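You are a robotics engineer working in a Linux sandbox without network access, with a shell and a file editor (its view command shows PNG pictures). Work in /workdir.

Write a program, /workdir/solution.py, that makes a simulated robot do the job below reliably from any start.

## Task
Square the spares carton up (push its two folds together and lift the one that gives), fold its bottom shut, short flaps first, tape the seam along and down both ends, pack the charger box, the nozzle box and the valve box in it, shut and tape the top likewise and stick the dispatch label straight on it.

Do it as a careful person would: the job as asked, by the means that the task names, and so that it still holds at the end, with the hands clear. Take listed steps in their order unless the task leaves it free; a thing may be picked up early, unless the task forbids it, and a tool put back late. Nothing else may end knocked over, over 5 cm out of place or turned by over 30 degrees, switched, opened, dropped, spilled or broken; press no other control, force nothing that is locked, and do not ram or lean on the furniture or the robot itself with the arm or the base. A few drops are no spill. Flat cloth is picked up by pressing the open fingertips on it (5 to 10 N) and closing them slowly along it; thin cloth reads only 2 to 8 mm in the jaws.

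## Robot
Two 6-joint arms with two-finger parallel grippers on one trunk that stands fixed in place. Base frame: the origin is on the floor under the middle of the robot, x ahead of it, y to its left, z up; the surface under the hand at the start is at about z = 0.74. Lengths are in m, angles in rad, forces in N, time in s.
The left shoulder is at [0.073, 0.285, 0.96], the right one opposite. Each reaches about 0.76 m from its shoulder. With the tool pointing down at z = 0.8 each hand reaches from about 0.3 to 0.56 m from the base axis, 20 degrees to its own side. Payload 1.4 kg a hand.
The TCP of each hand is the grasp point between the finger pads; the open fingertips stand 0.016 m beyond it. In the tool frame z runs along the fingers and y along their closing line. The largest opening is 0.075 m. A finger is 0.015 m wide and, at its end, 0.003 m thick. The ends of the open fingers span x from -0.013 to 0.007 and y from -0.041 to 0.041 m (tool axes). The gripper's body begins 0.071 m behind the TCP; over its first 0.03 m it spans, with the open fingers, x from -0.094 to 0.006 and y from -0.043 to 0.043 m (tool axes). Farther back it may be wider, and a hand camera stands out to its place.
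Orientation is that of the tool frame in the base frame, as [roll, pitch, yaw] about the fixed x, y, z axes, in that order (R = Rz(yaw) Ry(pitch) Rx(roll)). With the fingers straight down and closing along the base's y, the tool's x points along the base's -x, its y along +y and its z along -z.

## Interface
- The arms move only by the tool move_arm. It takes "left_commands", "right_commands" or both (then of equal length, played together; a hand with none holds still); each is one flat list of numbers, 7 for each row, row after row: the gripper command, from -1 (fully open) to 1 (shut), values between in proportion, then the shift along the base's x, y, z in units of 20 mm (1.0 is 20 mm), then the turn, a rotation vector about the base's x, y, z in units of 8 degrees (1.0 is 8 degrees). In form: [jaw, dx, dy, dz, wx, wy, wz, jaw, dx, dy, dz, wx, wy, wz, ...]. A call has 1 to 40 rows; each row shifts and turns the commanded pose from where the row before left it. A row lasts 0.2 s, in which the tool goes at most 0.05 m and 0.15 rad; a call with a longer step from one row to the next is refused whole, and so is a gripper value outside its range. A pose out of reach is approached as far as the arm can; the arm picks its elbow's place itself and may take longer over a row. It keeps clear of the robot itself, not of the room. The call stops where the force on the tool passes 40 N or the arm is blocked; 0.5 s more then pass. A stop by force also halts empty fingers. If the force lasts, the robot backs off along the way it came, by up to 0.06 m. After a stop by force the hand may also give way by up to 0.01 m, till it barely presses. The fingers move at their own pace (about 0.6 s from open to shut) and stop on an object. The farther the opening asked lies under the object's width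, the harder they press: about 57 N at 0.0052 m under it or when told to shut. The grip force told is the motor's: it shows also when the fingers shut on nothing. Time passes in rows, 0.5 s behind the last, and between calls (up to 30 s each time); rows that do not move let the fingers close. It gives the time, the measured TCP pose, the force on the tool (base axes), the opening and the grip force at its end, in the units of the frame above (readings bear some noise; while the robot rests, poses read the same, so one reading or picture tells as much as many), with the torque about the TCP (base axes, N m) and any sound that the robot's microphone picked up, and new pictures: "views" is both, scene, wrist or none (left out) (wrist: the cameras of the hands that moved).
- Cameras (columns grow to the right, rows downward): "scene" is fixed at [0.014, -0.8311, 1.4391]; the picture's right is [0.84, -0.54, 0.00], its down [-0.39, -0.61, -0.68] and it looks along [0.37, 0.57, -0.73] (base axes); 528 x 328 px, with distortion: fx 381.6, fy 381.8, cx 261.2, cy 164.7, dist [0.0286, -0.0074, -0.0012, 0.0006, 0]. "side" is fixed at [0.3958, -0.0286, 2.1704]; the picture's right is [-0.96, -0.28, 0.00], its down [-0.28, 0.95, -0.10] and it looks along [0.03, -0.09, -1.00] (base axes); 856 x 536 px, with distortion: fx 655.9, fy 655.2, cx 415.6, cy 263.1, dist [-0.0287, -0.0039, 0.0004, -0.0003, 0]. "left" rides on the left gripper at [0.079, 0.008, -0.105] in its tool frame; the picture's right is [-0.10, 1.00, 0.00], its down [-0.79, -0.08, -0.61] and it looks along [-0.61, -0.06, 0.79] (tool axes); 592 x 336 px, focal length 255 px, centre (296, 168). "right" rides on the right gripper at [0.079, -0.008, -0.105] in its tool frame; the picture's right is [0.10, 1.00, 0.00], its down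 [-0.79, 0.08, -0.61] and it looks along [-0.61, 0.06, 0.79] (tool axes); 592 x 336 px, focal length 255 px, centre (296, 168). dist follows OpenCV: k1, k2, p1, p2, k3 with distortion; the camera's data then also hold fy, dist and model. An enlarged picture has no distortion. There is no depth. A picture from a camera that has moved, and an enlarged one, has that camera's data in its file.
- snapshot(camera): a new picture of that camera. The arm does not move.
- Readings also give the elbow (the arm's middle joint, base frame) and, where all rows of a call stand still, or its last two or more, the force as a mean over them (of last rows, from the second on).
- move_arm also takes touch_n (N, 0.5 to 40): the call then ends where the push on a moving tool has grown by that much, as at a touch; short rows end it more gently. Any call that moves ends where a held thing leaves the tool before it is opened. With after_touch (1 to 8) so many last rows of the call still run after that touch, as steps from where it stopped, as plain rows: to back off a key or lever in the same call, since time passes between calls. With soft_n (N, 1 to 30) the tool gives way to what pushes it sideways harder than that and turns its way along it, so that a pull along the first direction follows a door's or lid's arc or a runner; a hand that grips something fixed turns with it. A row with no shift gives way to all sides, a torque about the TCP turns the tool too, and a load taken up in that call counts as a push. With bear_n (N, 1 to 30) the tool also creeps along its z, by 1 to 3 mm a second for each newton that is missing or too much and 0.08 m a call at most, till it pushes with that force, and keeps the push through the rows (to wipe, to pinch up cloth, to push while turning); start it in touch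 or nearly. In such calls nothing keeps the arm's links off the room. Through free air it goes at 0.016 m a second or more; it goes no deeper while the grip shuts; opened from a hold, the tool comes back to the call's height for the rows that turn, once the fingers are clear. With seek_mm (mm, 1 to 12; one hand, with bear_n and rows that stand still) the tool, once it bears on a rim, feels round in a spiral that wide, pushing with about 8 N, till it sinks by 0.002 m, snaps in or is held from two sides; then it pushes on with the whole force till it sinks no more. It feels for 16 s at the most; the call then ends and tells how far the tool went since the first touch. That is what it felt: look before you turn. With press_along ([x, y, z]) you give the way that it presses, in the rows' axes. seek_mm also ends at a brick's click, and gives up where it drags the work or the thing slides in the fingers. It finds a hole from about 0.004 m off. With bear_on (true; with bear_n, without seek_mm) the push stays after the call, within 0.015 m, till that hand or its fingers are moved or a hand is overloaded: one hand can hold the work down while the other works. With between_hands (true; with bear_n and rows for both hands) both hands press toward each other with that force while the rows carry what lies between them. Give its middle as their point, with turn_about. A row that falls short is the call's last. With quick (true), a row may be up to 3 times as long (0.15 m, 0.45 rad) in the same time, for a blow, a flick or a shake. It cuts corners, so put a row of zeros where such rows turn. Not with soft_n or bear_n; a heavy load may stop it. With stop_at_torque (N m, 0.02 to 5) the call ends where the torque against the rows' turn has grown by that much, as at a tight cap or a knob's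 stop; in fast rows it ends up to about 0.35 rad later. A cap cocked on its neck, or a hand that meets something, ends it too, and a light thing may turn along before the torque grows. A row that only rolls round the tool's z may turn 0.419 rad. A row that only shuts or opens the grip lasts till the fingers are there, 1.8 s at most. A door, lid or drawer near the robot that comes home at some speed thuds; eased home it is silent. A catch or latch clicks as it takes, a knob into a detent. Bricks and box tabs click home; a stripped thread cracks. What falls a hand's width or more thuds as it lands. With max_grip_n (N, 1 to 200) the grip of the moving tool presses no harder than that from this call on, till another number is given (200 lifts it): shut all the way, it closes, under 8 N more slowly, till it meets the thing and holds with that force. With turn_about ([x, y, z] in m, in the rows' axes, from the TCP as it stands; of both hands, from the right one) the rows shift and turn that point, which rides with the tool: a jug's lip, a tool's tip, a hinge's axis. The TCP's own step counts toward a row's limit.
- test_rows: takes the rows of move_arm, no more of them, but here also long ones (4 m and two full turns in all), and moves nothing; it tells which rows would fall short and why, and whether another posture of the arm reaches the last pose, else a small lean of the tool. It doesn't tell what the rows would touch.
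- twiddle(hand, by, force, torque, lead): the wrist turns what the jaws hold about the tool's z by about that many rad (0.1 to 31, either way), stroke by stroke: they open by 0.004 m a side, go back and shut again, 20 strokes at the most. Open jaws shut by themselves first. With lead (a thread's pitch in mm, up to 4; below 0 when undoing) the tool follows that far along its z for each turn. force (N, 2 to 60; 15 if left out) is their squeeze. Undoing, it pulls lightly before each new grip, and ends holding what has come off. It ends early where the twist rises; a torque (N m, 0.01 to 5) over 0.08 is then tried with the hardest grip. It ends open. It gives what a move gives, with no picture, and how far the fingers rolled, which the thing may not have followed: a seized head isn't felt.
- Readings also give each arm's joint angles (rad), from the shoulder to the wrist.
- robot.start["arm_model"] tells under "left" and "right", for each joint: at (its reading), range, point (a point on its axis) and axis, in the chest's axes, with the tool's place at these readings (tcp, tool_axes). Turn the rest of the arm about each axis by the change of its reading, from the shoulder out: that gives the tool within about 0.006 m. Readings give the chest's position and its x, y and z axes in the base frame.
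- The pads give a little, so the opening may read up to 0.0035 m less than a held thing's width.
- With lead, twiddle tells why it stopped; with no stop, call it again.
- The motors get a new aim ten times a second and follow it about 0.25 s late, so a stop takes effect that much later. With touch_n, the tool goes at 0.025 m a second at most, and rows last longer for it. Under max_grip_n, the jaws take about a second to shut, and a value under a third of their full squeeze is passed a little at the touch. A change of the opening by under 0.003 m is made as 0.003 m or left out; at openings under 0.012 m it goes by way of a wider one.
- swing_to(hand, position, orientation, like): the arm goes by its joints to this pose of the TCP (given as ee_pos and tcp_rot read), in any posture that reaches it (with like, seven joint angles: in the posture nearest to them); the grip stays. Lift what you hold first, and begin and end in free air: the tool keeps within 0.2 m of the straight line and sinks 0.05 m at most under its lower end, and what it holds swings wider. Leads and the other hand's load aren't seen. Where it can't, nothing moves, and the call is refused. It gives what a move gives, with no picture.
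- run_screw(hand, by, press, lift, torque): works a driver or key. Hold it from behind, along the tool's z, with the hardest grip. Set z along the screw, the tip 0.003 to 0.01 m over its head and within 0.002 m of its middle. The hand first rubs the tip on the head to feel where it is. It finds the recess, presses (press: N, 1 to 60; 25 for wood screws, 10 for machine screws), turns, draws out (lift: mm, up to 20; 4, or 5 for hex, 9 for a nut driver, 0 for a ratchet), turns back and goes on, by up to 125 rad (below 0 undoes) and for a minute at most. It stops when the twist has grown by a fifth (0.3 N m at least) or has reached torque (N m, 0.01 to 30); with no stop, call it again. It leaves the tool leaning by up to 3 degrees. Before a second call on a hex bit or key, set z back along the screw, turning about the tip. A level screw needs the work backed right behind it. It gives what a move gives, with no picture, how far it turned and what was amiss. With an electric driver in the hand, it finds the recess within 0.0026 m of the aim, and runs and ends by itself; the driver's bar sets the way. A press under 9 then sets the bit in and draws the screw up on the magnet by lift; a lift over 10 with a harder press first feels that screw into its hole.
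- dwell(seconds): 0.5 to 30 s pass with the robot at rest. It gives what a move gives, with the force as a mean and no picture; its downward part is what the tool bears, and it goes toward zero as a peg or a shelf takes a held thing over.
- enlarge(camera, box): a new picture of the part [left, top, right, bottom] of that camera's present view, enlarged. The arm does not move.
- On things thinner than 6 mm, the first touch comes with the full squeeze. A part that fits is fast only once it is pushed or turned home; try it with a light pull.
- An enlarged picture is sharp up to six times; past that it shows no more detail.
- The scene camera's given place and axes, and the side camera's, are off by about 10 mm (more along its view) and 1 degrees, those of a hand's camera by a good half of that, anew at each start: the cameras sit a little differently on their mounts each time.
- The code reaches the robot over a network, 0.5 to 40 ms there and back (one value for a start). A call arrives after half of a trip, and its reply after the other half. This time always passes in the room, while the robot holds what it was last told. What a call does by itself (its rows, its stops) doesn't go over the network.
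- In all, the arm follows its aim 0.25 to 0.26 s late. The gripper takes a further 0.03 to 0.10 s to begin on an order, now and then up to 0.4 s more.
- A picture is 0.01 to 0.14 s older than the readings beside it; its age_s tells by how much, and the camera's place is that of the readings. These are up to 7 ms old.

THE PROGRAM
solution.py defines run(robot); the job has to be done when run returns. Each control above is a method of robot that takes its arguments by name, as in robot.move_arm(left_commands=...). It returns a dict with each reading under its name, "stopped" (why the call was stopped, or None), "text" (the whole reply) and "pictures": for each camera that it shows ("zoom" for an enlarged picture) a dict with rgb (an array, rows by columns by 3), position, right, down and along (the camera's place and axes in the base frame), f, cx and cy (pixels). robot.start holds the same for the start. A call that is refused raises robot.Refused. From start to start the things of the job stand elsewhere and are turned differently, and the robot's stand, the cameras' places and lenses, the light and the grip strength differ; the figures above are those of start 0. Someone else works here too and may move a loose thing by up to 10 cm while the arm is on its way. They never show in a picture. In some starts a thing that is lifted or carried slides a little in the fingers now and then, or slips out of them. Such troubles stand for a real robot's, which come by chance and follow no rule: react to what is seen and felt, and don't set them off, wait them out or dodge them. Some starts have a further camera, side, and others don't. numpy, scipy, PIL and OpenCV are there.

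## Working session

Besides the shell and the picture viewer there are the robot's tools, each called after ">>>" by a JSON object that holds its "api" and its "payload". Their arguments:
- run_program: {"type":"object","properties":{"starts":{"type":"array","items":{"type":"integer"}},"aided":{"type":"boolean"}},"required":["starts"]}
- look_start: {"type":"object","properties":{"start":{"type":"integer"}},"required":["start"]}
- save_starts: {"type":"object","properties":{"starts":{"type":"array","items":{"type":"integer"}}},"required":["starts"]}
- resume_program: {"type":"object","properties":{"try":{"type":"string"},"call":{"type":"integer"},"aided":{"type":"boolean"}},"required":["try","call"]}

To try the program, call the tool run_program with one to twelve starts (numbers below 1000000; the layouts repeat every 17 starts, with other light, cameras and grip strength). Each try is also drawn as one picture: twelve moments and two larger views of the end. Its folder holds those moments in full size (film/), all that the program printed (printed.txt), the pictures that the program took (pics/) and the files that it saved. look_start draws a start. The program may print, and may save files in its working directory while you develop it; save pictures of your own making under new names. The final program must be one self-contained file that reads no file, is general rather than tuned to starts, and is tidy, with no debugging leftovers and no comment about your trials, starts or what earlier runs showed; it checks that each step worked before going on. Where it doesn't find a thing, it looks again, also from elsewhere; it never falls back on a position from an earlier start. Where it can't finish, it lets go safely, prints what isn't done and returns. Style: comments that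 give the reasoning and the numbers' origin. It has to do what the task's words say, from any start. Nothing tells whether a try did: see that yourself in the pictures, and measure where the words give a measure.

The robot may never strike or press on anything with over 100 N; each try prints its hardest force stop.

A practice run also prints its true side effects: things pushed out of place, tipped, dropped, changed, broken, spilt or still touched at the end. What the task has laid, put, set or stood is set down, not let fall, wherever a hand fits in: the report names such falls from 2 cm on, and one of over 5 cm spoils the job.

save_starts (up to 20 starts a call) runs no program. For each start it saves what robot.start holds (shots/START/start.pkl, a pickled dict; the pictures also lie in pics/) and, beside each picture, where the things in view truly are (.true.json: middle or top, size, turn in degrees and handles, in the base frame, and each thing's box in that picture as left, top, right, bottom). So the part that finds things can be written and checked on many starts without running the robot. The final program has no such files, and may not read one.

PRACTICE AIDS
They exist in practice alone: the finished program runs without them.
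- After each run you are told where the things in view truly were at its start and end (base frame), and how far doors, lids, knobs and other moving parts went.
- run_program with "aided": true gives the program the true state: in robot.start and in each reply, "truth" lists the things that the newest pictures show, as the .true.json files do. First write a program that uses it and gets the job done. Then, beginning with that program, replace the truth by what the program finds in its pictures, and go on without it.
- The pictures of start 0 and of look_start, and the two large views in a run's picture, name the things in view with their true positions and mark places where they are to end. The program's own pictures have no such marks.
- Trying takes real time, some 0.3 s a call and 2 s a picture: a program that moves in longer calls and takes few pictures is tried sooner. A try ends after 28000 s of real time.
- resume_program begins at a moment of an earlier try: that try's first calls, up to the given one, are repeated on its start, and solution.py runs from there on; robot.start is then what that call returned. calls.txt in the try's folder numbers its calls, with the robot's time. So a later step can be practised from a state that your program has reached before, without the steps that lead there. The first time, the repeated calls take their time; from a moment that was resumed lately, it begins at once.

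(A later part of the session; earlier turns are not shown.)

```bash
cd /workdir; cat src/z_job.py; cat src/h_tape.py
```

```text
# ---------------------------------------------------------------------------------------------
# The job
# ---------------------------------------------------------------------------------------------

class Job(Righter):
    """Takes the steps in their order, and picks up again after a mishap."""

    def check_hold(self):
        """What has slipped out of a hand is to be sought under it."""
        self.rig.call("dwell", seconds=1.5)     # fingers that have lost their hold shut meanwhile
        if self.taken:
            name, hand, values, _ = self.taken
            arm = self.arms[hand]
            if not (arm.weight and arm.holds()):
                x, y, _ = arm.here().p + arm.here().R @ arm.weight_at
                self.things[name], self.taken = dict(values, x=x, y=y), None
                self.fallen.add(name)
                arm.let_go()

    def get_clear(self):
        """Both hands draw back, the right one first as the left may be steadying the carton."""
        with suppress(Trouble):     # where they push against each other, both have to ease off at once
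            self.rig.move(**{hand: Way(*arm.true()[:2]) for hand, arm in self.arms.items()})
        for arm in list(self.arms.values())[::-1]:
            with suppress(Trouble):
                if arm.holds() and not arm.weight:
                    self.rig.grip(arm.name, min(arm.width + 0.035, OPEN))
                self.rig.move(speed=0.06, **{arm.name: arm.here().back(0.03).shifted(Z * 0.025)})
        for arm in list(self.arms.values()) * 2:
            with suppress(Trouble):
                if not arm.weight:
                    self.park(arm.name)

    def put_back(self):
        """What is still carried after a mishap goes back to where it lay."""
        if self.taken:
            name, hand, values, pick = self.taken
            self.return_gun() if name == "gun" else self.put_box(hand, values, *pick[1:])
            self.park(hand)

    def take_stock(self):
        """See how things stand after a mishap."""
        if self.unseen:
            return
        guesses = [self.carton.but(**variant) for variant in ({}, *self.maybe)]
        self.see_carton(*[c.sheared(shear).values for c in guesses for shear in ([c.shear] if c.sealed else (FLAT, 12, 30, 58, 86) if c.lying else (65, 90, 115))])
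        for name in BOXES:
            if name in self.things and self.carton.sealed and not self.carton.lying and norm((self.centre(name) - self.carton.centre)[:2]) < 0.16:
                self.check_in(name)
        self.refresh(*[name for name in LOOSE if name in self.things])
        if "gun" in self.things:
            self.keep_home()

    def next_step(self):
        """What is to be done now, as things stand: the step and its arguments."""
        if self.unseen:
            return self.survey,
        if self.taken:
            return self.put_back,
        for name in LOOSE:
            if self.things.get(name, {}).get("rest"):
                return self.set_right, name
        carton = self.carton
        if carton.lying:
            return self.square if carton.shear < 70 else self.stand_up,
        if self.taped == 1 and not carton.sealed:
            return self.lay_down,
        if self.taped == 1 and len(self.packed) < len(BOXES):
            return self.pack_box, next(name for name in BOXES if name not in self.packed)
        if self.taped < 2:
            return self.seal if min(carton.values[name] for name in LONGS) > 42 else self.shut,
        if not self.stuck:
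            return self.stick_label if self.label else self.take_label,
        return None if self.rubbed else (self.rub_again,)

    def attempt(self, step, *arguments):
        """Whether a step went through. Whatever goes wrong in it, the hands must still be brought to safety."""
        try:
            step(*arguments)
        except Exception as trouble:
            print(f"{step.__name__}: {trouble}")
            self.note_crash(trouble)
            return False
        return True

    def work(self, next_step):
        """Take steps till none is left. One that has been begun seven times will not work out any more."""
        begun = Counter()
        while step := next_step():
            key = step[0].__name__, *step[1:], self.taped
            begun[key] += 1
            if begun[key] > 6:
                return
            self.whim = 0.25 * (begun[key] > 1)
            if not self.attempt(*step):
                for recovery in (self.check_hold, self.get_clear, self.put_back, self.check_hold, self.take_stock):
                    self.attempt(recovery)

    def finish(self):
        """Check the label, put the gun straight and draw both hands back; gives what is not done."""
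        angle = None
        with suppress(Trouble):
            angle = self.label_angle() if self.stuck else None
        self.gun_tidy = not self.gun_home
        self.work(lambda: None if self.gun_tidy else (self.tidy_gun,))
        for hand in HANDS * 2:
            with suppress(Trouble):
                self.park(hand)
        done = {"square the carton up": "carton" in self.things and self.carton.shear > 70, "shut and tape its bottom": self.taped > 0,
                **{"pack the " + name: name in self.packed for name in BOXES}, "shut and tape its top": self.taped > 1,
                "stick the label on straight": self.rubbed and angle is not None and abs(angle) < 5, "put the tape gun back": self.gun_tidy}
        return [what for what, is_done in done.items() if not is_done]


def run(robot):
    job = Job(robot)
    job.work(job.next_step)
    left_over = job.finish()
    print("Not done: " + "; ".join(left_over) if left_over else "The carton is packed, taped and labelled.")


# ---------------------------------------------------------------------------------------------
# Taping
# ---------------------------------------------------------------------------------------------

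GUN_MIDDLE, GUN_WEIGHT = vec(0.015, 0, 0), 5.4
# For taping the gun is held near its middle, with the camera toward the nose; only so can the wrist take it over both ends.
TAPING = new_grasp(vec(-0.049, 0.0175, 0.002), np.eye(3))
# For sliding it over the table, the hand is rather the other way round, and may lean to reach farther: (cost, place on the handle, tool axes).
SHIFTING = [(abs(aside) / 30 + abs(slant - 25) / 60 + 4 * abs(along + 0.08) + 0.4 * (facing > 0), vec(along, 0.0175, 0),
             turn(X, aside) @ frame(vec(sin(slant), 0, cos(slant)), X * facing))
            for along in (-0.06, -0.08, -0.11, -0.135) for slant in (-45, -30, -15, 0, 15, 25, 35) for aside in range(-20, 21, 10) for facing in (-1, 1)]
# The roller's way from the right end over the top to the left end. Each station gives its middle's place (to the left of the
# top's middle, and above it), the gun's lean (0: nose down, 90: nose back along the seam), and the push (to the left, down).
# Tape sticks where the roller presses with 3 N. At 35 degrees back from a face, the blade cuts it.
END = LENGTH / 2 + BOARD + ROLLER_RADIUS
BEFORE = (-END - 0.03, -0.05, -12, 0, 0)
UP_THE_END = [(-END, -0.05, -12, 1, 0), (-END, -0.05, -12, 6.5, 0), (-END, -0.03, -9, 6.5, 0), (-END, -0.018, -5, 6, 0), (-END, -0.009, -2, 6, 0),
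              (-END, -0.009, -2, 0.5, 0), (-END, 0.02, 2, 0, 0), (-0.114, 0.02, 5, 0, 0), (-0.114, 0.012, 5, 0, 1),
              *[(s, 0.012, 8, 0, 7.5) for s in (-0.114, -0.09, -0.06)]]
DOWN_THE_END = [*[(s, 0.012, lean, 0, 7.5) for s, lean in ((-0.03, 8), (-0.01, 18), (0.01, 28), (0.03, 38), (0.05, 47), (0.07, 55), (0.09, 62), (0.102, 66), (0.111, 68))],
                (0.111, 0.012, 68, 0, 0.5), (END + 0.006, 0.016, 70, 0, 0), (END + 0.006, -0.008, 70, 0, 0), (END, -0.008, 70, -1, 0), (END, -0.008, 70, -6.5, 0),
                (END, -0.03, 67, -6.5, 0), (END, -0.057, 64, -6.5, 0)]
CUTTING = [(END, -0.057, lean, -4, 0) for lean in (55, 47, 41, 35)]


class Taper(Folder):
    """Works the tape gun with the right hand."""

    def carry_gun(self, grasp):
        arm, (origin, axes) = self.arms["right"], held(grasp)
        self.grasp = grasp
        arm.cargo = np.c_[origin + GUN_SPHERES[:, :3] @ axes.T, GUN_SPHERES[:, 3]]
        arm.weight, arm.weight_at, arm.point = GUN_WEIGHT, origin + axes @ GUN_MIDDLE, origin + axes @ ROLLER

    def station(self, along, height, lean, ahead, down):
        carton = self.carton
        axes = turn(carton.w, -lean) @ np.column_stack([-Z, -carton.u, carton.w])
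        return holding(self.grasp, carton.top - carton.u * along + Z * height - axes @ ROLLER, axes, 0, -carton.u * ahead - Z * down)

    def gun_ease(self, grasp, values):
        origin, axes = lying_gun(values)
        way = holding(grasp, origin, axes, 0.06)
        return self.comfort("right", [way.back(0.07), way], "gun", touched=[Block(origin + axes @ ROLL, axes, (0.1, 0.1, 0.05))])

    def keep_home(self):
        """The gun belongs where it lay before the robot touched it; if someone else has moved it since, that place moves along."""
        now = self.things["gun"]
        self.gun_home, self.gun_left = moved(self.gun_home or now, apart(self.gun_left or now, now)), now

    def grip_gun(self, grasp):
        def way(distance):
            return holding(grasp, *lying_gun(self.things["gun"]), 0.06).back(distance)

        self.travel("right", way(0.07))
        self.glance("gun", "right")
        self.keep_home()
        self.gun_left = None
        self.rig.move(speed=0.06, right=way(0.03))
        self.rig.trim("right")
        self.rig.move(speed=0.05, right=way(0))
        if not 0.017 < self.rig.grip("right", 0) < 0.027:
            raise Trouble("the gun's handle was missed")

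    def leave_gun(self, values):
        arm = self.arms["right"]
        arm.let_go()
        self.things["gun"], self.taken = values, None
        self.rig.move(right=arm.here())
        self.rig.grip("right", 0.06)
        self.rig.move(right=arm.here().back(0.07))
        self.refresh("gun")
        self.keep_home()

    def shift_gun(self, goal):
        """Slide the gun over the table to another place, or as far toward it as one grasp allows."""
        def toward(share):
            return dict(self.things["gun"], **moved(self.things["gun"], share * apart(self.things["gun"], goal)))

        over = turn(X, 180 * bool(self.things["gun"].get("rest")))      # it may have fallen onto its other side
        grasps = [(cost, new_grasp(at + over @ Z * 0.002, over @ tool)) for cost, at, tool in SHIFTING]
        (grasp, share), ease = self.choose(lambda grasp, share: min(self.gun_ease(grasp, toward(part)) for part in (0, share / 2, share)),
                                           [(cost + 2.5 * (1 - share), grasp, share) for cost, grasp in grasps for share in (1, 0.6, 0.35)])
        self.note("shifting", grasp["at"][0], grasp["tool"][:, 2], share, ease, truth=False)
        self.require(ease, "shift the gun")
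        self.grip_gun(grasp)
        self.rig.move(speed=0.06, swivel=20, right=[holding(grasp, *lying_gun(toward(part * share))) for part in (0.33, 0.67, 1)])
        self.leave_gun(toward(share))

    def gun_place(self, sideways):
        """The nearest place, by one of these steps to the left, from which the gun can be taken for taping; and how well."""
        def score(goal):
            sweep = [b.corners() for f in (0.5, 1) for b in obstacle("gun", moved(first, f * apart(first, goal)))]
            return min(self.gun_ease(TAPING, goal), self.room(np.vstack(sweep), "gun") / 0.03, (self.on_table(vec(goal["x"], goal["y"])) - 0.1) / 0.05)

        first = self.things["gun"]
        (goal,), ease = self.choose(score, [(2 * np.hypot(dx, dy) + abs(twist) / 150, moved(first, (dx, dy, twist)))
                                            for dx in (0, -0.04, -0.08, -0.12) for dy in sideways for twist in range(-20, 61, 10)])
        self.note("shift gun", np.array([goal[k] - first[k] for k in NEAR_SPREAD]), ease, truth=False)
        return goal, ease

    def clear_gun(self):
        """The gun goes to 0.66 m on the right: clear of the flat carton and a hand, and still well on the table."""
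        step = -0.66 - self.things["gun"]["y"]
        if step < -0.03:
            self.shift_gun(self.gun_place([step])[0])
        return step < -0.03

    def ready_gun(self):
        """Where the wrist cannot roll or reach as far as the taping grip needs, the gun is first shifted on the table."""
        self.park("left")
        self.refresh("gun")
        for enough in (0.3, 0, -0.2, -0.4):
            if self.things["gun"].get("rest"):
                raise Trouble("the gun has fallen over")
            if self.gun_ease(TAPING, self.things["gun"]) < enough:
                goal, ease = self.gun_place((-0.04, 0, 0.04))
                self.shift_gun(goal if ease > 0 or not self.gun_home else self.gun_home)

    def tidy_gun(self):
        """Slide the gun back to where it belongs."""
        self.refresh("gun")
        self.keep_home()
        off = apart(self.things["gun"], self.gun_home)
        self.gun_tidy = norm(off[:2]) < 0.02 and abs(off[2]) < 10
        if not self.gun_tidy:
            self.shift_gun(self.gun_home)

    def take_gun(self):
        self.grip_gun(TAPING)
        self.taken = "gun", "right", self.things.pop("gun"), None
        self.carry_gun(TAPING)
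        self.rig.move(speed=0.06, right=self.arms["right"].here().shifted(Z * 0.07))

    def see_gun(self):
        self.carry_gun(self.see_held("right", self.grasp, gun_parts))

    def return_gun(self):
        origin, axes = lying_gun(self.taken[2])
        self.travel("right", holding(self.grasp, origin + Z * 0.07, axes))
        self.see_gun()
        self.rig.move(speed=0.06, right=holding(self.grasp, origin + Z * 0.012, axes))
        self.rig.trim("right")
        self.rig.move(speed=0.03, right=holding(self.grasp, origin - Z * 0.003, axes))
        self.leave_gun(self.taken[2])

    def steady(self, push):
        """The left hand's push on the top against the roller's. The empty carton slides at 1.3 N and pivots about a fingertip that stands
        beside the seam; it holds best if that fingertip takes most of the roller's push and leans toward the seam, which spreads the load."""
        left, sideways = self.arms["left"], push * vec(1, 1, 0)
        aside = self.carton.w * ((left.tip() - self.carton.top) @ self.carton.w)
        return left.bearable(-0.8 * sideways - 4 * norm(sideways) * aside - Z * (10 if self.packed else 10 + 0.8 * norm(sideways)))

    def roll(self, stations):
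        """Take the roller through stations, while the left hand steadies the carton.
        Where the roller begins to press, it shows how far the face lies from where it was thought; the later stations allow for that.
        Friction and the tape's pull hold the roller back, so its aim is moved on by as much as it stays behind."""
        (left, right), lead, strayed = self.arms.values(), np.zeros(3), 0
        for station in stations:
            way, known = self.station(*station), self.felt_off
            free = np.array([d for d, force in zip((self.carton.u, Z), station[3:]) if not force])
            doubt = 0.002 if norm(right.push) > 5 else 0.012        # a face that gives way later on is the carton sliding
            lead = lead @ free.T @ free
            for _ in range(4):
                self.rig.move(speed=0.04, swivel=20, right=Way(way.p + self.felt_off + lead, way.R, 0, right.bearable(way.push)),
                              left=left.here(push=self.steady(way.push)))
                miss = right.miss() + lead
                face = unit(way.push) * (miss @ unit(way.push)) if norm(way.push) > 5 else np.zeros(3)
                off = self.felt_off + face - known
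                self.felt_off = known + off / max(norm(off) / doubt, 1)
                if max(norm(free @ miss), norm(face)) < 0.004:
                    break
                lead = np.clip(lead - 0.7 * miss @ free.T @ free, -0.025, 0.025)
            self.note(" .", np.array(station), *[np.round(vec(-self.carton.u @ m, self.carton.w @ m, m[2]) * 1e3) for m in (miss, self.felt_off)], _, truth=False)
            strayed = (strayed + 1) * (norm(miss) > 0.025)          # a roller that drops over the edge is back at the next station
            if strayed > 1 or norm(left.miss()) > 0.03 or not right.holds():
                raise Trouble("the roller is off its way")

    def feel_top(self):
        """The height of the top for the laden hand, by a touch with the roller beside the seam."""
        right, way = self.arms["right"], self.station(-0.095, 0.012, 0, 0, 0).shifted(-0.06 * self.carton.w)
        self.travel("right", way.shifted(Z * 0.04))
        self.see_gun()
        way = self.station(-0.095, 0.012, 0, 0, 0).shifted(-0.06 * self.carton.w)
        self.rig.move(speed=0.05, right=[way, Way(way.p, way.R, 0, -5 * Z)], wait=0.2)
        self.felt_off = Z * np.clip(right.miss()[2], -0.015, 0.015)
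        self.note("top", self.felt_off, truth=False)
        self.rig.move(right=[way, way.shifted(Z * 0.04)])

    def anchor(self, ways):
        """The left hand's shut fingertips on the far flap, out of the way of the gun as the right hand takes these waypoints."""
        carton = self.carton

        def way(place, R):
            return tip_at(carton.top + carton.axes @ vec(*place, 0.004), R, 0, -7 * Z)

        options = [(cost + extra, place, R) for cost, R in hand_options(carton.yaw - 33, 58, -30, (10, 8, 15))
                   for extra, place in ((0, (-0.07, 0.062)), (0.1, (-0.095, 0.062)), (0.25, (-0.098, 0.072)))]
        best, _ = self.choose(lambda *o: self.comfort("left", [way(*o)] * len(ways), "carton", touched=carton.blocks(), beside=ways), options)
        self.note("anchor", best[0], wrap(bearing(best[1][:, 2]) - carton.yaw), _, truth=False)
        return way(*best)

    def tape(self):
        """Tape the seam in one stroke: up the right end, along the top and down the left end."""
        left, right = self.arms.values()
        self.straighten(11 if self.carton.sealed else 7)
        self.ready_gun()
        try:
            self.carry_gun(TAPING)      # for planning only
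            self.hold_shut(self.station(*DOWN_THE_END[0]))
        finally:
            right.let_go()
        self.take_gun()
        self.feel_top()
        self.travel("right", self.station(*BEFORE))
        self.see_gun()
        self.rig.move(right=self.station(*BEFORE))
        self.rig.trim("right")
        self.roll(UP_THE_END)
        self.note("up")
        anchor = self.anchor([self.station(*s) for s in DOWN_THE_END + CUTTING])
        # The right hand's camera is about to come over the left hand, so that one draws back as it lifts.
        self.rig.move(left=[left.here(), left.here().shifted(0.025 * (Z - self.carton.u)), anchor.shifted(Z * 0.03), anchor.shifted(0), anchor])
        self.note("anchored")
        self.felt_off *= Z
        self.roll(DOWN_THE_END)
        self.rig.heard = ""
        for station in CUTTING:
            if "snap" not in self.rig.heard:
                self.roll([station])
        self.rig.move(speed=0.06, right=[right.here(), right.here().shifted(-0.025 * self.carton.u)])
        self.rig.move(left=[left.here(), left.here().shifted(Z * 0.05)])
        self.note("taped")
        self.park("left")
        self.return_gun()

    def tape_seen(self, views):
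        """How much redder than the card beside it the seam looks at best: at points along the top, and down each end.
        It is NaN where no view shows it."""
        carton = self.carton
        spots = [(carton.top + carton.u * s, Z) for s in np.arange(-0.11, 0.111, 0.01)] \
            + [(carton.top + side * carton.u * (LENGTH / 2 + BOARD) - Z * depth, side * carton.u) for side in (-1, 1) for depth in (0.015, 0.025, 0.035)]
        points, normals = map(np.array, zip(*spots))
        best = np.full(len(points), np.nan)
        for view in views:
            view.screens = self.blocks("carton")
            redness = cv2.GaussianBlur(np.log((view.rgb[..., 0] + 10.0) / (view.rgb[..., 2] + 10.0)), (0, 0), 1)
            for side in (-1, 1):
                pairs = points[:, None] + vec(0.008, 0.05)[:, None] * side * carton.w
                seen = view.sees(pairs).all(1) & ((unit(view.pose()[0] - points) * normals).sum(1) > 0.25)
                best = np.fmax(best, np.where(seen, sample(redness, view.project(pairs)) @ vec(1, -1), np.nan))
        return best

    def is_taped(self):
        """Whether the long flaps are down, and tape shows all along the seam and 35 mm down both ends."""
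        views = []
        for count in (1, 3):
            for hand, arm in self.arms.items():
                outward = self.carton.u * arm.side
                views += self.zooms(self.carton.centre, 0.25) + self.look(hand, self.carton.centre + outward * 0.1, 0.3, count, (25, 40, 55), outward)
            self.refit("carton", views)
            redder = self.tape_seen(views)
            self.note("tape", " ".join("%.0f" % (10 * v) for v in redder), truth=False)
            if (redder > 0.18).all():       # tape gives 0.3 to 0.7, bare card under 0.1
                break
        return not (redder <= 0.18).any() and min(self.carton.values[name] for name in LONGS) > 80

    def seal(self):
        """Tape the seam; if that leaves a gap, the next strip will go over this one."""
        self.tape()
        if not self.is_taped():
            raise Trouble("the tape has gaps")
        self.taped += 1
```

```bash
cd /workdir; awk -F'[][ ]' '$2>=560 && $2<=665' runs/097_start28/log.txt | cut -c1-260; sed -n 1,120p src/i_pack.py
```

```text
[566 758s] is_taped carton left end 95 right end 90 near 88 far 90 x 0.407 y -0.190 yaw -60 shear 88 (0.81 789) | sh 88 b 99,92,90,90 t -0,0,2.7,- wall(0.334,-0.229,0.876) yaw -60 tilt 90
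[566 758s] tape 9 8 8 8 8 7 7 7 7 7 7 7 7 7 7 7 7 7 7 7 7 8 9 5 6 5 6 6 6 |  |
[566 758s] DONE seal 0 |  |
[566 758s] swing left -20.0 46.0 1.0 [ 0.45  -0.2    0.828] -74 1 |  |
[566 758s] swing right 140.0 38.0 0.665 [ 0.45  -0.2    0.828] -74 1 |  |
[572 773s] glance carton left end 95 right end 90 near 86 far 84 x 0.406 y -0.189 yaw -60 shear 87 (0.66 279) | sh 88 b 99,92,90,90 t -0,0,2.7,- wall(0.334,-0.229,0.876) yaw -60 tilt 90
[574 776s]  . 0.283 | sh 88 b 99,92,90,90 t -0,0,2.7,- wall(0.334,-0.229,0.876) yaw -60 tilt 90 |
[577 779s]  . 0.249 | sh 88 b 99,92,90,90 t -0,0,1.3,- wall(0.337,-0.233,0.876) yaw -59 tilt 90 | l miss[ 1 -2  2] felt[ 3 -5  0] r miss[-2  2  0] felt[-3  5  0]
[579 784s]  . 0.248 | sh 88 b 98,92,90,90 t -0,0,1.3,- wall(0.432,-0.207,0.961) yaw -73 tilt 136 | l miss[3 0 1] felt[ 1 -5  1] r miss[0 4 1] felt[-2  5  1]
[581 786s]  . 0.248 | sh 88 b 98,92,90,90 t 0,1.0,1.3,- wall(0.429,-0.207,0.952) yaw -73 tilt 133 | l miss[ 4 -2  4] felt[ 1 -6 -1] r miss[0 3 6] felt[-2  6 -2]
[588 796s] see_carton carton NOT FOUND | sh 88 b 96,-,-,- t 0,1,1.0,1 wall(0.716,-0.136,0.792) yaw -87 tilt 90
[602 808s] see_carton carton NOT FOUND | sh 88 b -,91,-,90 t 0,1,1.0,1 wall(0.716,-0.136,0.792) yaw -87 tilt 90
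[602 808s] trouble: the carton is not as it should be ['work:2953', 'attempt:2937', 'lay_down:2383', 'see_carton:1462']
[615 842s] see_carton carton NOT FOUND | sh 88 b 96,91,-,90 t 0,1,-,1 wall(0.716,-0.136,0.792) yaw -87 tilt 90
[629 860s] see_carton carton NOT FOUND | sh 88 b -,91,-,90 t 0,1,1.0,1 wall(0.716,-0.136,0.792) yaw -87 tilt 90
[629 860s] trouble: the carton is not as it should be ['work:2955', 'attempt:2937', 'take_stock:2904', 'see_carton:1462']
[630 860s] plan [-0.04 58.   38.  ] 1.0 [ 0.4   -0.2    0.792] | sh 88 b -,91,-,90 t 0,1,1.0,1 wall(0.716,-0.136,0.792) yaw -87 tilt 90 |
[636 884s] glance carton NOT FOUND | sh 88 b 96,91,90,90 t 0,1,-,1 wall(0.716,-0.136,0.792) yaw -87 tilt 90
[636 884s] trouble: the carton is not where it was ['work:2953', 'attempt:2937', 'stand_up:1715', 'glance:1332']
[649 915s] see_carton carton NOT FOUND | sh 88 b 96,91,-,90 t 0,1,-,1 wall(0.716,-0.136,0.792) yaw -87 tilt 90
[663 933s] see_carton carton NOT FOUND | sh 88 b -,91,-,90 t 0,1,1.0,1 wall(0.716,-0.136,0.792) yaw -87 tilt 90
[663 933s] trouble: the carton is not as it should be ['work:2955', 'attempt:2937', 'take_stock:2904', 'see_carton:1462']
[664 933s] plan [-0.04 58.   38.  ] 1.0 [ 0.4   -0.2    0.792] | sh 88 b -,91,-,90 t 0,1,1.0,1 wall(0.716,-0.136,0.792) yaw -87 tilt 90 |


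# ---------------------------------------------------------------------------------------------
# Turning the carton over, and packing it
# ---------------------------------------------------------------------------------------------

PIVOT = vec(0, -0.06, -0.02)    # where the upturned carton is taken between two fingertips: level with its centre of mass
FLOOR = TABLE + 2 * BOARD
BOX_GRIP = 16                   # N: enough for 0.3 kg; such light boxes give way from about 25 N
# The boxes' places across the carton: two side by side, and the third on top of the first.
# All go into the right part, to leave room for creasing the left flap.
SLOTS = (-0.036, 0.038, -0.026)


def box_grasp(name, slant, facing, off_centre=0.0):
    """Across the box's width, the fingers slanted along its length; off_centre is a share of that length.
    They reach down to 8 mm above its bottom, so that it can slide a little without falling out."""
    length, _, height = BOXES[name][0]
    return new_grasp(vec(off_centre * length, 0, 0.008 + TIP - height / 2), turn(Y, -slant) @ frame(-Z, -facing * X))


def picking(values, grasp, twist, aside):
    """Waypoints down to a box on the table, from either end (twist). If the hand leans aside, the box tilts to fit the jaws."""
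    block = box_block(values)
    axes = block.axes @ turn(Z, twist)
    way = Way(holding(grasp, block.centre, axes).p, axes @ turn(X, aside) @ grasp["tool"], min(2 * block.half[1] + 0.024, OPEN))
    return [way.back(0.05).shifted(Z * 0.02), way.back(0.025), way]


class Packer(Taper):
    """Turns the carton onto its taped bottom and fills it."""

    @staticmethod
    def swinging(carton, goal, hand, R):
        """One hand's waypoints for laying the carton down at goal: to the end wall, the squeeze, the swing, and away."""
        side = 1 if hand == "right" else -1
        first, last = carton.centre + carton.axes @ PIVOT, goal.centre - goal.axes @ PIVOT
        clear = TABLE + norm(PIVOT + vec(0, -WIDTH / 2 - BOARD, carton.foot))       # at this height its foot leaves the table

        def way(pivot, held, gap, force=0.0, lift=0.0):
            outward = held.u * side
            return tip_at(pivot + outward * (LENGTH / 2 + BOARD + 0.003 + gap), turn(Z, held.yaw - carton.yaw) @ R, 0, Z * lift - outward * force)

        return [way(first + Z * 0.03, carton, 0.04), way(first, carton, 0.015), way(first, carton, 0, 1), way(first, carton, 0, 6),
                way(vec(*(first + 0.03 * carton.w)[:2], clear), carton, 0, 6, 0.7), way(vec(*last[:2], clear + 0.004), goal, 0, 6, 0.7),
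                way(last, goal, 0, 6), way(last, goal, 0), way(last + Z * 0.02, goal, 0.04)]

    def lay_down(self):
        """Lift the carton between two fingertips near its front, so that it swings onto its back wall, open toward the robot."""
        def ease(hand, R):
            ways = self.swinging(carton, goal, hand, R)
            sweep = Block(carton.centre + carton.axes @ PIVOT, carton.axes, (LENGTH + 2 * BOARD, 0.36, 0.16))
            return min(self.comfort(hand, ways[:4], "carton", touched=[sweep]), self.comfort(hand, ways[4:], "carton"))

        def room(goal):
            return min(1, self.room(np.vstack([goal.points(), goal.points() + goal.w * 0.03 + Z * 0.04]), "carton") / 0.02)

        self.straighten(8)
        carton, (x, y) = self.carton, self.spot()
        goals = [(abs(dx - 0.05) * 4 + abs(dy) * 4 + abs(yaw + 74) / 100, carton.but(x=x + dx, y=y + dy, yaw=yaw, lying=True, sealed=True, **dict.fromkeys(FLAPS, 0.0)))
                 for dx in (0.01, 0.03, 0.05, 0.07) for dy in (-0.03, 0, 0.03) for yaw in (-82, -74, -66)]
        (goal,), _ = self.choose(lambda goal: min(room(goal), self.plan_rearing(goal)[0] + 0.3), goals)
        turns = {}
        for hand, toward in zip(HANDS, (0, 160)):
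            (turns[hand],), hand_ease = self.choose(lambda R: ease(hand, R), hand_options(carton.yaw + toward, 46, 0, (20, 8, 45)))
            self.note("swing", hand, wrap(bearing(turns[hand][:, 2]) - carton.yaw), np.degrees(np.arccos(-turns[hand][2, 2])), hand_ease, goal.centre, goal.yaw, _, truth=False)
            self.require(hand_ease, "turn the carton over")
        for hand in HANDS:
            self.travel(hand, self.swinging(carton, goal, hand, turns[hand])[0])
        self.glance("carton", *HANDS)
        ways = {hand: self.swinging(self.carton, goal, hand, turns[hand]) for hand in HANDS}
        self.maybe = [self.carton.values, goal.values]
        for first, last, wait in ((1, 2, 0), (2, 4, 0.4), (4, 6, 1.5), (6, 7, 0.4)):
            self.rig.move(speed=0.05, wait=wait, **{hand: way[first:last] for hand, way in ways.items()})
            self.note(" .", norm(self.arms["left"].tip() - self.arms["right"].tip()))
            if first == 1:
                self.rig.trim(*HANDS)
            elif abs(norm(self.arms["left"].tip() - self.arms["right"].tip()) - LENGTH - 0.012) > 0.02:
                raise Trouble("the carton is not between the fingertips")
        self.things["carton"] = goal.values
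        self.rig.move(speed=0.05, **{hand: way[7:] for hand, way in ways.items()})
        self.see_carton()

    def entering(self, name, grasp, along, slant, facing, tilt, twist):
        """Waypoints from above the flaps down to the box's place. The hand is wider than a box, so it tilts toward the middle;
        the box then lands on an edge."""
        carton, across, (origin, axes) = self.carton, SLOTS[len(self.packed)], held(grasp)
        support = FLOOR + (BOXES[self.packed[0]][0][2] if len(self.packed) == 2 else 0)
        upright = turn(carton.w, -slant) @ frame(-Z, -facing * carton.u)
        R = turn(Z, twist) @ turn(carton.u, tilt * np.sign(across)) @ upright
        length, _, height = np.abs(carton.axes.T @ R @ axes) @ BOXES[name][0] / 2
        middle = vec(*carton.centre[:2], support + height) + carton.u * min(along, LENGTH / 2 - 0.011 - length)
        way = Way(middle + carton.w * across - R @ origin, R, BOXES[name][0][1] + 0.009)
        above = Way(vec(*middle[:2] - 0.015 * carton.u[:2], carton.top[2] + FLAP + height + 0.03) - upright @ origin, upright, way.jaw)
        return [above] + [way.shifted(Z * h) for h in (0.13, 0.07, 0.02, 0)]

    def entries(self, name):
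        """The ways of taking this box into the carton: (ease, hand, and the arguments of entering)."""
        found, walls = [], self.carton.blocks()
        places = [((0.06 - along) * 3, along) for along in (0.015, 0.03, 0.045, 0.06)]
        if len(self.packed) == 2:       # it has to stay on the first box, even if it lands 25 mm off its aim
            places = [(abs(off) * 10, self.first_box + off) for off in (-0.012, 0, 0.012)]
        for hand, slants, facings in (("right", range(8, 41, 8), (1, -1)), ("left", (32, 40, 48, 56), (1,))):
            for slant in slants:
                for facing in facings:
                    grasp = box_grasp(name, slant, facing)
                    options = [(cost + tilt / 60 + abs(twist) / 60, along, slant, facing, tilt, twist)
                               for cost, along in places for tilt in (4, 10, 16) for twist in (-8, 0, 8)]
                    entry, ease = self.choose(lambda *o: self.comfort(hand, self.entering(name, grasp, *o), "carton", name, touched=walls), options)
                    found.append((ease, hand, entry))
        best = max(ease for ease, _, _ in found)
        return [entry for entry in found if entry[0] >= min(0.4, best)]

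    def plan_box(self, values, entries):
        """The hand, the pick (grasp, twist, aside) and the entry that suit a box at this place best, and how well they do."""
        name, options = values["name"], {}
        for entry_ease, hand, entry in entries:
            for off, twist, aside in product((0, -8, 8, -16), (0, 180), (0, -12, 12)):
                key, cost = (hand, entry[1] + off, entry[2], twist, aside), (1 - entry_ease) / 3 + abs(off) / 40 + abs(aside) / 40
                if cost < options.get(key, (9,))[0]:
```

View /workdir/runs/097_start28/film.png

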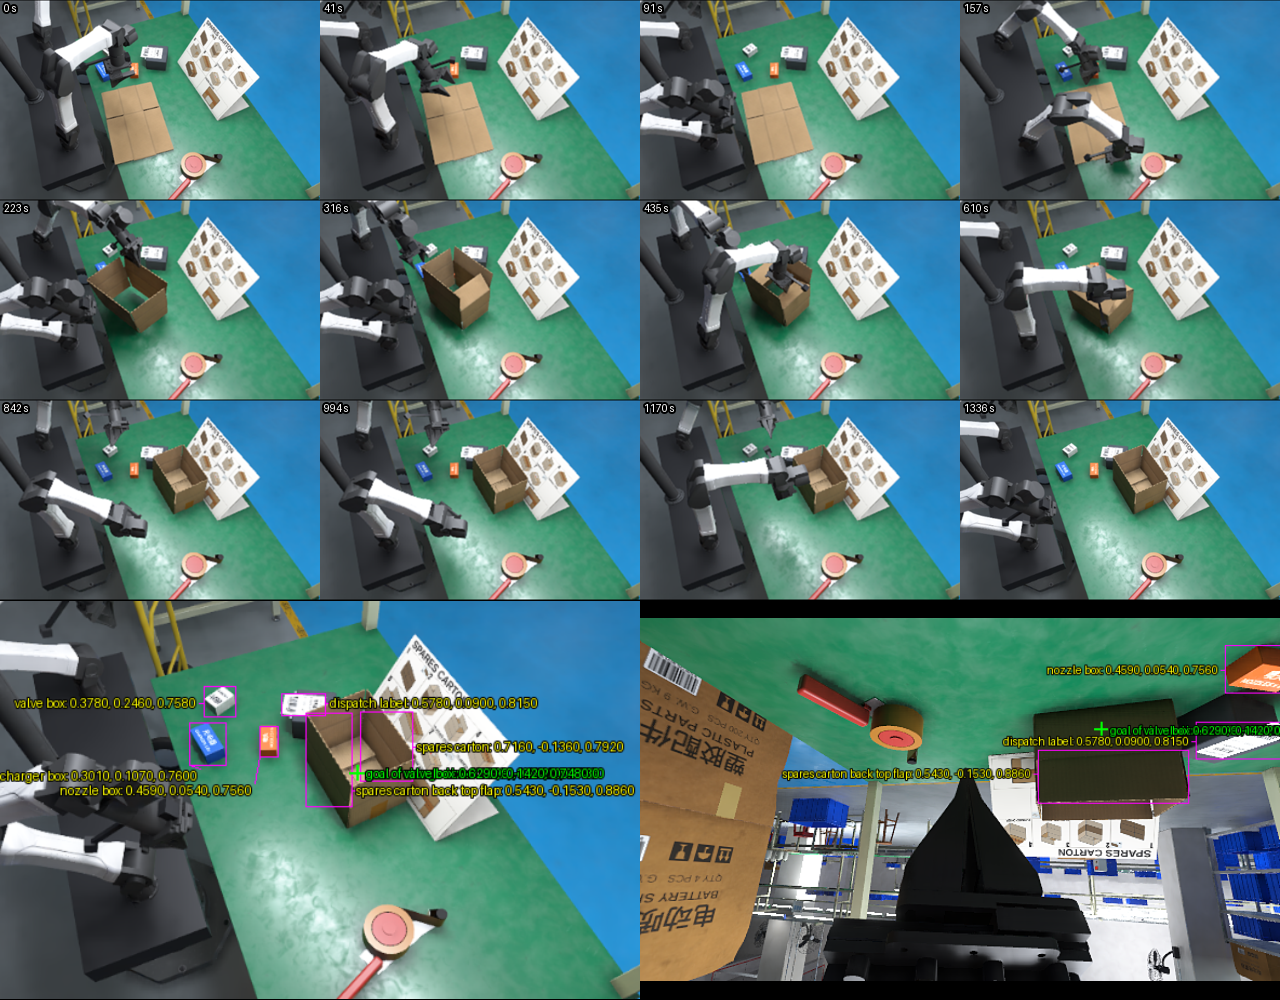

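```bash
cd /workdir; for d in runs/09[3-7]_start*; do f=$d/log.txt; [ -f $f ] || continue; n=$(grep -n "swing right" $f | head -1 | cut -d: -f1); [ -z "$n" ] && continue; echo "== $d $(sed -n "$((n-1)),${n}p" $f | cut -d' ' -f4-6 | tr '\n' ' ')"; sed -n "$((n+2)),$((n+6))p" $f | sed -E 's/\| sh [0-9]+ b [^ ]+ t [^ ]+//' | cut -c1-170 | grep -E "tilt" | sed -n '3,5p'; done
```

```text
== runs/093_start20 left -20.0 46.0 right 140.0 38.0 
[584 786s]  . 0.247  wall(0.478,-0.208,0.958) yaw -73 tilt 175 | l miss[ 3 -3  6] felt[ 1 -6  0] r miss[1 3 4] felt[-2  5  0]
[586 788s]  . 0.247  wall(0.474,-0.205,0.919) yaw -74 tilt 178 | l miss[1 0 6] felt[ 2 -7 -2] r miss[-4  5  4] felt[-1  6 -2]
[593 798s] see_carton carton x 0.475 y -0.198 yaw -73 shear 88 lying 1 sealed 1 (0.70 329)  wall(0.473,-0.205,0.915) yaw -73 tilt 180
== runs/093_start25 left 0.0 38.0 right 140.0 38.0 
[630 908s]  . 0.245  wall(0.404,-0.205,0.961) yaw -75 tilt 176 | l miss[ 6 -3  7] felt[ 1 -6  0] r miss[-1  4  2] felt[-2  5  1]
[632 910s]  . 0.245  wall(0.405,-0.203,0.917) yaw -75 tilt 179 | l miss[ 5 -1  5] felt[ 1 -6 -1] r miss[-2  5  5] felt[-2  5 -1]
[639 919s] see_carton carton x 0.407 y -0.195 yaw -74 shear 88 lying 1 sealed 1 (0.63 299)  wall(0.405,-0.201,0.915) yaw -74 tilt 180
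== runs/093_start29 left -20.0 46.0 right 140.0 46.0 
[619 890s]  . 0.245  wall(0.450,-0.204,0.963) yaw -73 tilt 173 | l miss[ 4 -4  7] felt[ 1 -5  0] r miss[1 3 5] felt[-2  5  0]
[621 892s]  . 0.245  wall(0.447,-0.202,0.923) yaw -75 tilt 177 | l miss[ 5 -1  7] felt[ 2 -6 -2] r miss[-3  4  7] felt[-1  6 -2]
[628 902s] see_carton carton x 0.438 y -0.195 yaw -74 shear 88 lying 1 sealed 1 (0.64 290)  wall(0.444,-0.198,0.915) yaw -74 tilt 180
== runs/093_start31 left -20.0 46.0 right 140.0 46.0 
[595 804s]  . 0.246  wall(0.441,-0.201,0.958) yaw -74 tilt 176 | l miss[ 3 -4  5] felt[ 1 -5  0] r miss[0 2 0] felt[-2  5  1]
[597 806s]  . 0.246  wall(0.436,-0.198,0.919) yaw -74 tilt 178 | l miss[ 1 -1  5] felt[ 2 -7 -1] r miss[-4  5  5] felt[-1  5 -1]
[604 815s] see_carton carton x 0.438 y -0.196 yaw -74 shear 87 lying 1 sealed 1 (0.56 271)  wall(0.436,-0.196,0.915) yaw -74 tilt 180
== runs/093_start32 left -20.0 46.0 right 140.0 46.0 
[538 730s]  . 0.242  wall(0.473,-0.201,0.960) yaw -70 tilt 171 | l miss[ 3 -6 13] felt[ 1 -5 -1] r miss[0 5 3] felt[-2  5  0]
[540 732s]  . 0.243  wall(0.472,-0.199,0.924) yaw -72 tilt 176 | l miss[ 7 -3 13] felt[ 2 -7 -3] r miss[-1  6  5] felt[-2  5 -1]
[547 742s] see_carton carton x 0.471 y -0.195 yaw -72 shear 88 lying 1 sealed 1 (0.62 281)  wall(0.471,-0.197,0.915) yaw -72 tilt 180
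== runs/093_start33 left -20.0 46.0 right 120.0 30.0 
[682 939s]  . 0.253  wall(0.489,-0.200,0.952) yaw -75 tilt 172 | l miss[4 3 0] felt[ 2 -7  0] r miss[0 1 0] felt[-2  6  0]
[684 941s]  . 0.254  wall(0.482,-0.199,0.920) yaw -75 tilt 174 | l miss[-1  3  6] felt[ 3 -9 -3] r miss[-2  2  6] felt[-1  6 -1]
== runs/096_start23 left -20.0 46.0 right 140.0 38.0 
[770 1245s]  . 0.243  wall(0.441,-0.235,0.961) yaw -73 tilt 176 | l miss[ 0 -5  6] felt[ 1 -5  1] r miss[-3  4  3] felt[-2  5  0]
[772 1247s]  . 0.244  wall(0.441,-0.234,0.921) yaw -73 tilt 178 | l miss[ 0 -3  6] felt[ 2 -6  0] r miss[-3  5  7] felt[-1  6 -2]
[779 1256s] see_carton carton x 0.437 y -0.224 yaw -73 shear 88 lying 1 sealed 1 (0.73 307)  wall(0.439,-0.230,0.915) yaw -73 tilt 180
== runs/096_start24 left 0.0 30.0 right 120.0 30.0 
[745 1168s]  . 0.251  wall(0.440,-0.196,0.954) yaw -74 tilt 169 | l miss[2 1 0] felt[ 1 -6  0] r miss[4 4 6] felt[-2  5  0]
[747 1170s]  . 0.251  wall(0.434,-0.196,0.922) yaw -75 tilt 170 | l miss[-2  1 10] felt[ 3 -8 -3] r miss[0 3 8] felt[-1  6 -1]
[754 1176s] see_carton carton x 0.406 y -0.203 yaw -75 shear 88 lying 1 sealed 1 (0.65 281)  wall(0.401,-0.205,0.915) yaw -75 tilt 180
== runs/096_start36 left -20.0 46.0 right 140.0 46.0 
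[712 1040s]  . 0.248  wall(0.450,-0.212,0.954) yaw -75 tilt 176 | l miss[ 3 -2  1] felt[ 0 -4  2] r miss[0 2 4] felt[-2  6  0]
[714 1042s]  . 0.248  wall(0.447,-0.209,0.917) yaw -76 tilt 179 | l miss[2 0 2] felt[ 1 -6  0] r miss[-3  4  8] felt[ 0  6 -2]
[721 1051s] see_carton carton x 0.440 y -0.201 yaw -76 shear 88 lying 1 sealed 1 (0.61 258)  wall(0.447,-0.209,0.915) yaw -76 tilt 180
== runs/096_start38 left -20.0 46.0 right 140.0 38.0 
[561 773s]  . 0.241  wall(0.477,-0.202,0.959) yaw -70 tilt 174 | l miss[ 3 -7  7] felt[ 1 -5  1] r miss[1 5 5] felt[-1  5 -1]
[563 775s]  . 0.242  wall(0.472,-0.201,0.920) yaw -72 tilt 178 | l miss[ 2 -5  7] felt[ 2 -6 -1] r miss[-3  4  4] felt[-1  6 -2]
[570 784s] see_carton carton x 0.467 y -0.198 yaw -72 shear 88 lying 1 sealed 1 (0.76 373)  wall(0.472,-0.200,0.915) yaw -71 tilt 180
== runs/096_start42 left 0.0 38.0 right 140.0 46.0 
[621 917s]  . 0.249  wall(0.413,-0.204,0.950) yaw -75 tilt 174 | l miss[5 2 1] felt[ 1 -7  0] r miss[-2  3  1] felt[-1  5  1]
[623 919s]  . 0.249  wall(0.410,-0.202,0.915) yaw -75 tilt 180 | l miss[4 3 4] felt[ 2 -8 -2] r miss[-3  5  6] felt[-1  5 -1]
[630 928s] see_carton carton x 0.412 y -0.204 yaw -76 shear 88 lying 1 sealed 1 (0.55 209)  wall(0.410,-0.202,0.915) yaw -75 tilt 180
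== runs/096_start50 left -20.0 46.0 right 120.0 30.0 
== runs/097_start17 left 0.0 38.0 right 120.0 54.0 
[560 803s]  . 0.248  wall(0.432,-0.229,0.955) yaw -72 tilt 172 | l miss[3 0 2] felt[ 1 -5  1] r miss[-1  4  2] felt[-1  5  0]
[562 805s]  . 0.249  wall(0.428,-0.227,0.915) yaw -73 tilt 180 | l miss[1 2 2] felt[ 2 -7 -1] r miss[-2  6  4] felt[-1  5 -1]
[569 813s] see_carton carton x 0.443 y -0.233 yaw -73 shear 87 lying 1 sealed 1 (0.55 250)  wall(0.428,-0.227,0.915) yaw -73 tilt 180
== runs/097_start22 left -20.0 46.0 right 140.0 38.0 
[553 760s]  . 0.247  wall(0.452,-0.206,0.956) yaw -73 tilt 173 | l miss[ 3 -3  6] felt[ 2 -6  0] r miss[4 3 7] felt[-2  5  0]
[555 762s]  . 0.247  wall(0.448,-0.204,0.917) yaw -74 tilt 179 | l miss[ 3 -1  5] felt[ 2 -7 -1] r miss[-1  4  7] felt[-1  6 -2]
[562 772s] see_carton carton x 0.450 y -0.206 yaw -74 shear 88 lying 1 sealed 1 (0.65 288)  wall(0.448,-0.204,0.915) yaw -74 tilt 180
== runs/097_start24 left -20.0 46.0 right 140.0 38.0 
[573 873s]  . 0.245  wall(0.433,-0.205,0.957) yaw -74 tilt 172 | l miss[ 4 -4  7] felt[ 2 -6  0] r miss[1 3 4] felt[-2  6  0]
[575 875s]  . 0.246  wall(0.429,-0.203,0.919) yaw -74 tilt 178 | l miss[ 3 -3  5] felt[ 2 -7 -1] r miss[-2  4  6] felt[-2  6 -2]
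[582 884s] see_carton carton x 0.434 y -0.199 yaw -73 shear 88 lying 1 sealed 1 (0.62 277)  wall(0.428,-0.201,0.915) yaw -74 tilt 180
== runs/097_start28 left -20.0 46.0 right 140.0 38.0 
[579 784s]  . 0.248  wall(0.432,-0.207,0.961) yaw -73 tilt 136 | l miss[3 0 1] felt[ 1 -5  1] r miss[0 4 1] felt[-2  5  1]
[581 786s]  . 0.248  wall(0.429,-0.207,0.952) yaw -73 tilt 133 | l miss[ 4 -2  4] felt[ 1 -6 -1] r miss[0 3 6] felt[-2  6 -2]
[588 796s] see_carton carton NOT FOUND  wall(0.716,-0.136,0.792) yaw -87 tilt 90
== runs/097_start30 left -20.0 46.0 right 140.0 38.0 
[658 921s]  . 0.246  wall(0.454,-0.203,0.963) yaw -73 tilt 176 | l miss[ 5 -4  5] felt[ 1 -5  1] r miss[4 3 7] felt[-2  5  0]
[660 923s]  . 0.246  wall(0.450,-0.201,0.922) yaw -75 tilt 177 | l miss[ 6 -1  5] felt[ 2 -7 -2] r miss[-3  4  6] felt[-1  6 -2]
[667 933s] see_carton carton x 0.443 y -0.197 yaw -75 shear 88 lying 1 sealed 1 (0.61 273)  wall(0.449,-0.199,0.915) yaw -75 tilt 180
== runs/097_start36 left -20.0 46.0 right 140.0 46.0 
[632 882s]  . 0.248  wall(0.451,-0.210,0.954) yaw -76 tilt 176 | l miss[3 0 2] felt[ 1 -5  1] r miss[-1  4  4] felt[-2  5  0]
[634 884s]  . 0.248  wall(0.447,-0.208,0.917) yaw -76 tilt 179 | l miss[2 1 4] felt[ 2 -7 -1] r miss[-5  4  9] felt[-1  6 -2]
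[641 893s] see_carton carton x 0.441 y -0.200 yaw -76 shear 88 lying 1 sealed 1 (0.61 261)  wall(0.447,-0.208,0.915) yaw -76 tilt 180
== runs/097_start42 left 0.0 38.0 right 140.0 54.0 
[572 866s]  . 0.249  wall(0.412,-0.205,0.953) yaw -75 tilt 176 | l miss[2 0 3] felt[ 1 -5  1] r miss[-2  3  3] felt[-1  5  1]
[574 868s]  . 0.25  wall(0.407,-0.204,0.915) yaw -76 tilt 180 | l miss[0 1 2] felt[ 2 -7  0] r miss[-3  4  3] felt[-1  5  0]
[581 877s] see_carton carton x 0.409 y -0.204 yaw -75 shear 89 lying 1 sealed 1 (0.61 231)  wall(0.408,-0.204,0.915) yaw -76 tilt 180
== runs/097_start50 left -20.0 46.0 right 120.0 30.0 
[617 824s]  . 0.252  wall(0.479,-0.206,0.956) yaw -76 tilt 177 | l miss[6 1 2] felt[ 1 -6  0] r miss[-1  0  0] felt[-1  6  0]
[619 826s]  . 0.253  wall(0.475,-0.205,0.916) yaw -77 tilt 180 | l miss[4 2 0] felt[ 2 -7  0] r miss[-5  0  5] felt[ 0  7 -2]
[626 834s] see_carton carton x 0.475 y -0.197 yaw -76 shear 88 lying 1 sealed 1 (0.77 347)  wall(0.475,-0.205,0.915) yaw -77 tilt 180
```

```bash
cd /workdir; cat src/d_things.py | sed -n 1,135p
```

```text
# ---------------------------------------------------------------------------------------------
# The things of the job, with their sizes as measured
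# ---------------------------------------------------------------------------------------------

LENGTH, WIDTH, BOARD, FLAP = 0.24, 0.17, 0.0035, 0.086      # inside length and width of the carton
SHORT_WALL, LONG_WALL = 0.093, 0.101                        # the long flaps hinge one board higher
FLAT = 2.2                                                  # the shear of the carton as it comes, in degrees
SHORTS, LONGS = ("left end", "right end"), ("near", "far")
FLAPS = SHORTS + LONGS


class Carton:
    """The carton from its values: x, y, yaw, shear (the angle at its left fold) and the upper flaps' angles.

    u runs along its length to the robot's right, w across it away from the robot. It is either "lying" on a long
    wall, with the end that will be the upper one toward the robot, or stands on its other end, which may be "sealed".
    Own axes: u, across, and along the tube toward the upper flaps. Flaps stand at 0 and are shut at 90."""

    def __init__(self, values):
        self.values = values
        self.yaw, self.shear, self.lying, self.sealed = (values[key] for key in ("yaw", "shear", "lying", "sealed"))
        self.foot = LONG_WALL / 2 + (BOARD / 2 if self.sealed else FLAP)        # from the middle to the end that it stands on
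        self.u = heading(self.yaw)
        self.w = np.cross(Z, self.u)
        if self.lying:
            self.axes, height = np.column_stack([self.u, Z, -self.w]), BOARD + WIDTH / 2 * sin(self.shear)
        else:
            self.axes, height = np.column_stack([self.u, self.w, Z]), self.foot
        self.centre = vec(values["x"], values["y"], TABLE + height)
        self.top = self.centre + Z * (LONG_WALL + BOARD) / 2        # the middle of the shut top

    def wall(self, name):
        """A wall's middle, its direction along, its inward normal, its length and its height."""
        u, v, n = self.axes.T
        slant = u * cos(self.shear) + v * sin(self.shear)
        sign = -1 if name in FLAPS[::2] else 1
        if name in SHORTS:
            inward = -sign * np.cross(slant, n)
            return self.centre + sign * u * LENGTH / 2 - inward * BOARD / 2, slant, inward, WIDTH, SHORT_WALL
        return self.centre + sign * (slant * WIDTH / 2 + v * BOARD / 2), u, -sign * v, LENGTH, LONG_WALL

    def flap(self, name, angle=None, end=1):
        """A flap's hinge, its direction from the hinge to its edge, and the normal along which it is folded."""
        middle, _, inward, _, height = self.wall(name)
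        n, a = self.axes[:, 2] * end, self.values[name] if angle is None else angle
        return middle + n * height / 2, n * cos(a) + inward * sin(a), inward * cos(a) - n * sin(a)

    def blocks(self, *without):
        """Its walls and flaps, but for these upper flaps."""
        blocks = []
        for name in FLAPS:
            middle, along, inward, length, height = self.wall(name)
            blocks.append(Block(middle, np.column_stack([along, self.axes[:, 2], inward]), (length, height, BOARD)))
            for end, angle in ((1, None), (-1, 90 * self.sealed))[name in without:]:
                hinge, out, normal = self.flap(name, angle, end)
                blocks.append(Block(hinge + out * FLAP / 2, np.column_stack([along, out, normal]), (length - 0.004, FLAP, BOARD)))
        return blocks

    def points(self):
        """Points 3 cm apart all over its boards."""
        return np.vstack([block.spheres(0.02)[:, :3] for block in self.blocks()] + [block.corners() for block in self.blocks()])

    def but(self, **changes):
        return Carton(dict(self.values, **changes))

    def sheared(self, shear):
        """The carton at another shear, its near wall staying where it is."""
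        x, y, _ = self.centre + self.wall("near")[0] - self.but(shear=shear).wall("near")[0]
        return self.but(x=x, y=y, shear=shear)


def carton_model(values):
    return [(block.corners(), "card") for block in Carton(values).blocks()]


def flat_carton(x, y, yaw):
    return dict(dict.fromkeys(FLAPS, 0.0), x=x, y=y, yaw=yaw, shear=FLAT, lying=True, sealed=False)


def apart(first, last):
    return vec(last["x"] - first["x"], last["y"] - first["y"], wrap(last["yaw"] - first["yaw"]))


def moved(values, by):
    return dict(x=values["x"] + by[0], y=values["y"] + by[1], yaw=values["yaw"] + by[2])


def placed(values, offset, size):
    """A block that stands on the table, offset (along, across) from the place in values."""
    axes = turn(Z, values["yaw"])
    return Block(vec(values["x"], values["y"], TABLE + size[2] / 2) + axes @ vec(*offset, 0), axes, size)


def top_face(block):
    return block.corners()[np.argsort(block.corners()[:, 2])[4:]]


BOXES = {"charger box": ((0.105, 0.055, 0.040), "blue"), "nozzle box": ((0.085, 0.045, 0.032), "orange"),
         "valve box": ((0.070, 0.050, 0.036), "white")}
LABEL, FEEDER, FEEDER_BACK = (0.114, 0.076), (0.118, 0.120, 0.075), 0.026   # the label's yaw points from its barcode to the feeder's back
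LEAFLET = vec(0.193, 0.42, 0.265)                                           # a tent, its yaw from its front to its back


def box_parts(name, centre, axes):
    size, paint = BOXES[name]
    block = Block(centre, axes, size)
    # A white box's sides look dark in the shade, so only its top counts as white.
    return [(top_face(block) if paint == "white" else block.corners(), paint)]


def box_block(values):
    return Block(*resting(values["name"], values), BOXES[values["name"]][0])


def box_model(values):
    block = box_block(values)
    return [(block.corners(), "thing")] + box_parts(values["name"], block.centre, block.axes)


def feeder_model(values):
    return [(placed(values, (FEEDER_BACK, 0), FEEDER).corners(), "thing"), (top_face(placed(values, (0, 0), (*LABEL, FEEDER[2]))), "white"),
            (top_face(placed(values, (0, 0), (*LABEL, FEEDER[2]))), "thing")]


def leaflet_front(values):
    depth, width, height = LEAFLET
    axes = turn(Z, values["yaw"]) @ turn(Y, np.degrees(np.arctan2(depth / 2, height)))
    return Block(placed(values, (-depth / 4, 0), LEAFLET).centre, axes, (0.002, width, np.hypot(depth / 2, height)))


def leaflet_model(values):
    return [(leaflet_front(values).corners(), "white")]
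```

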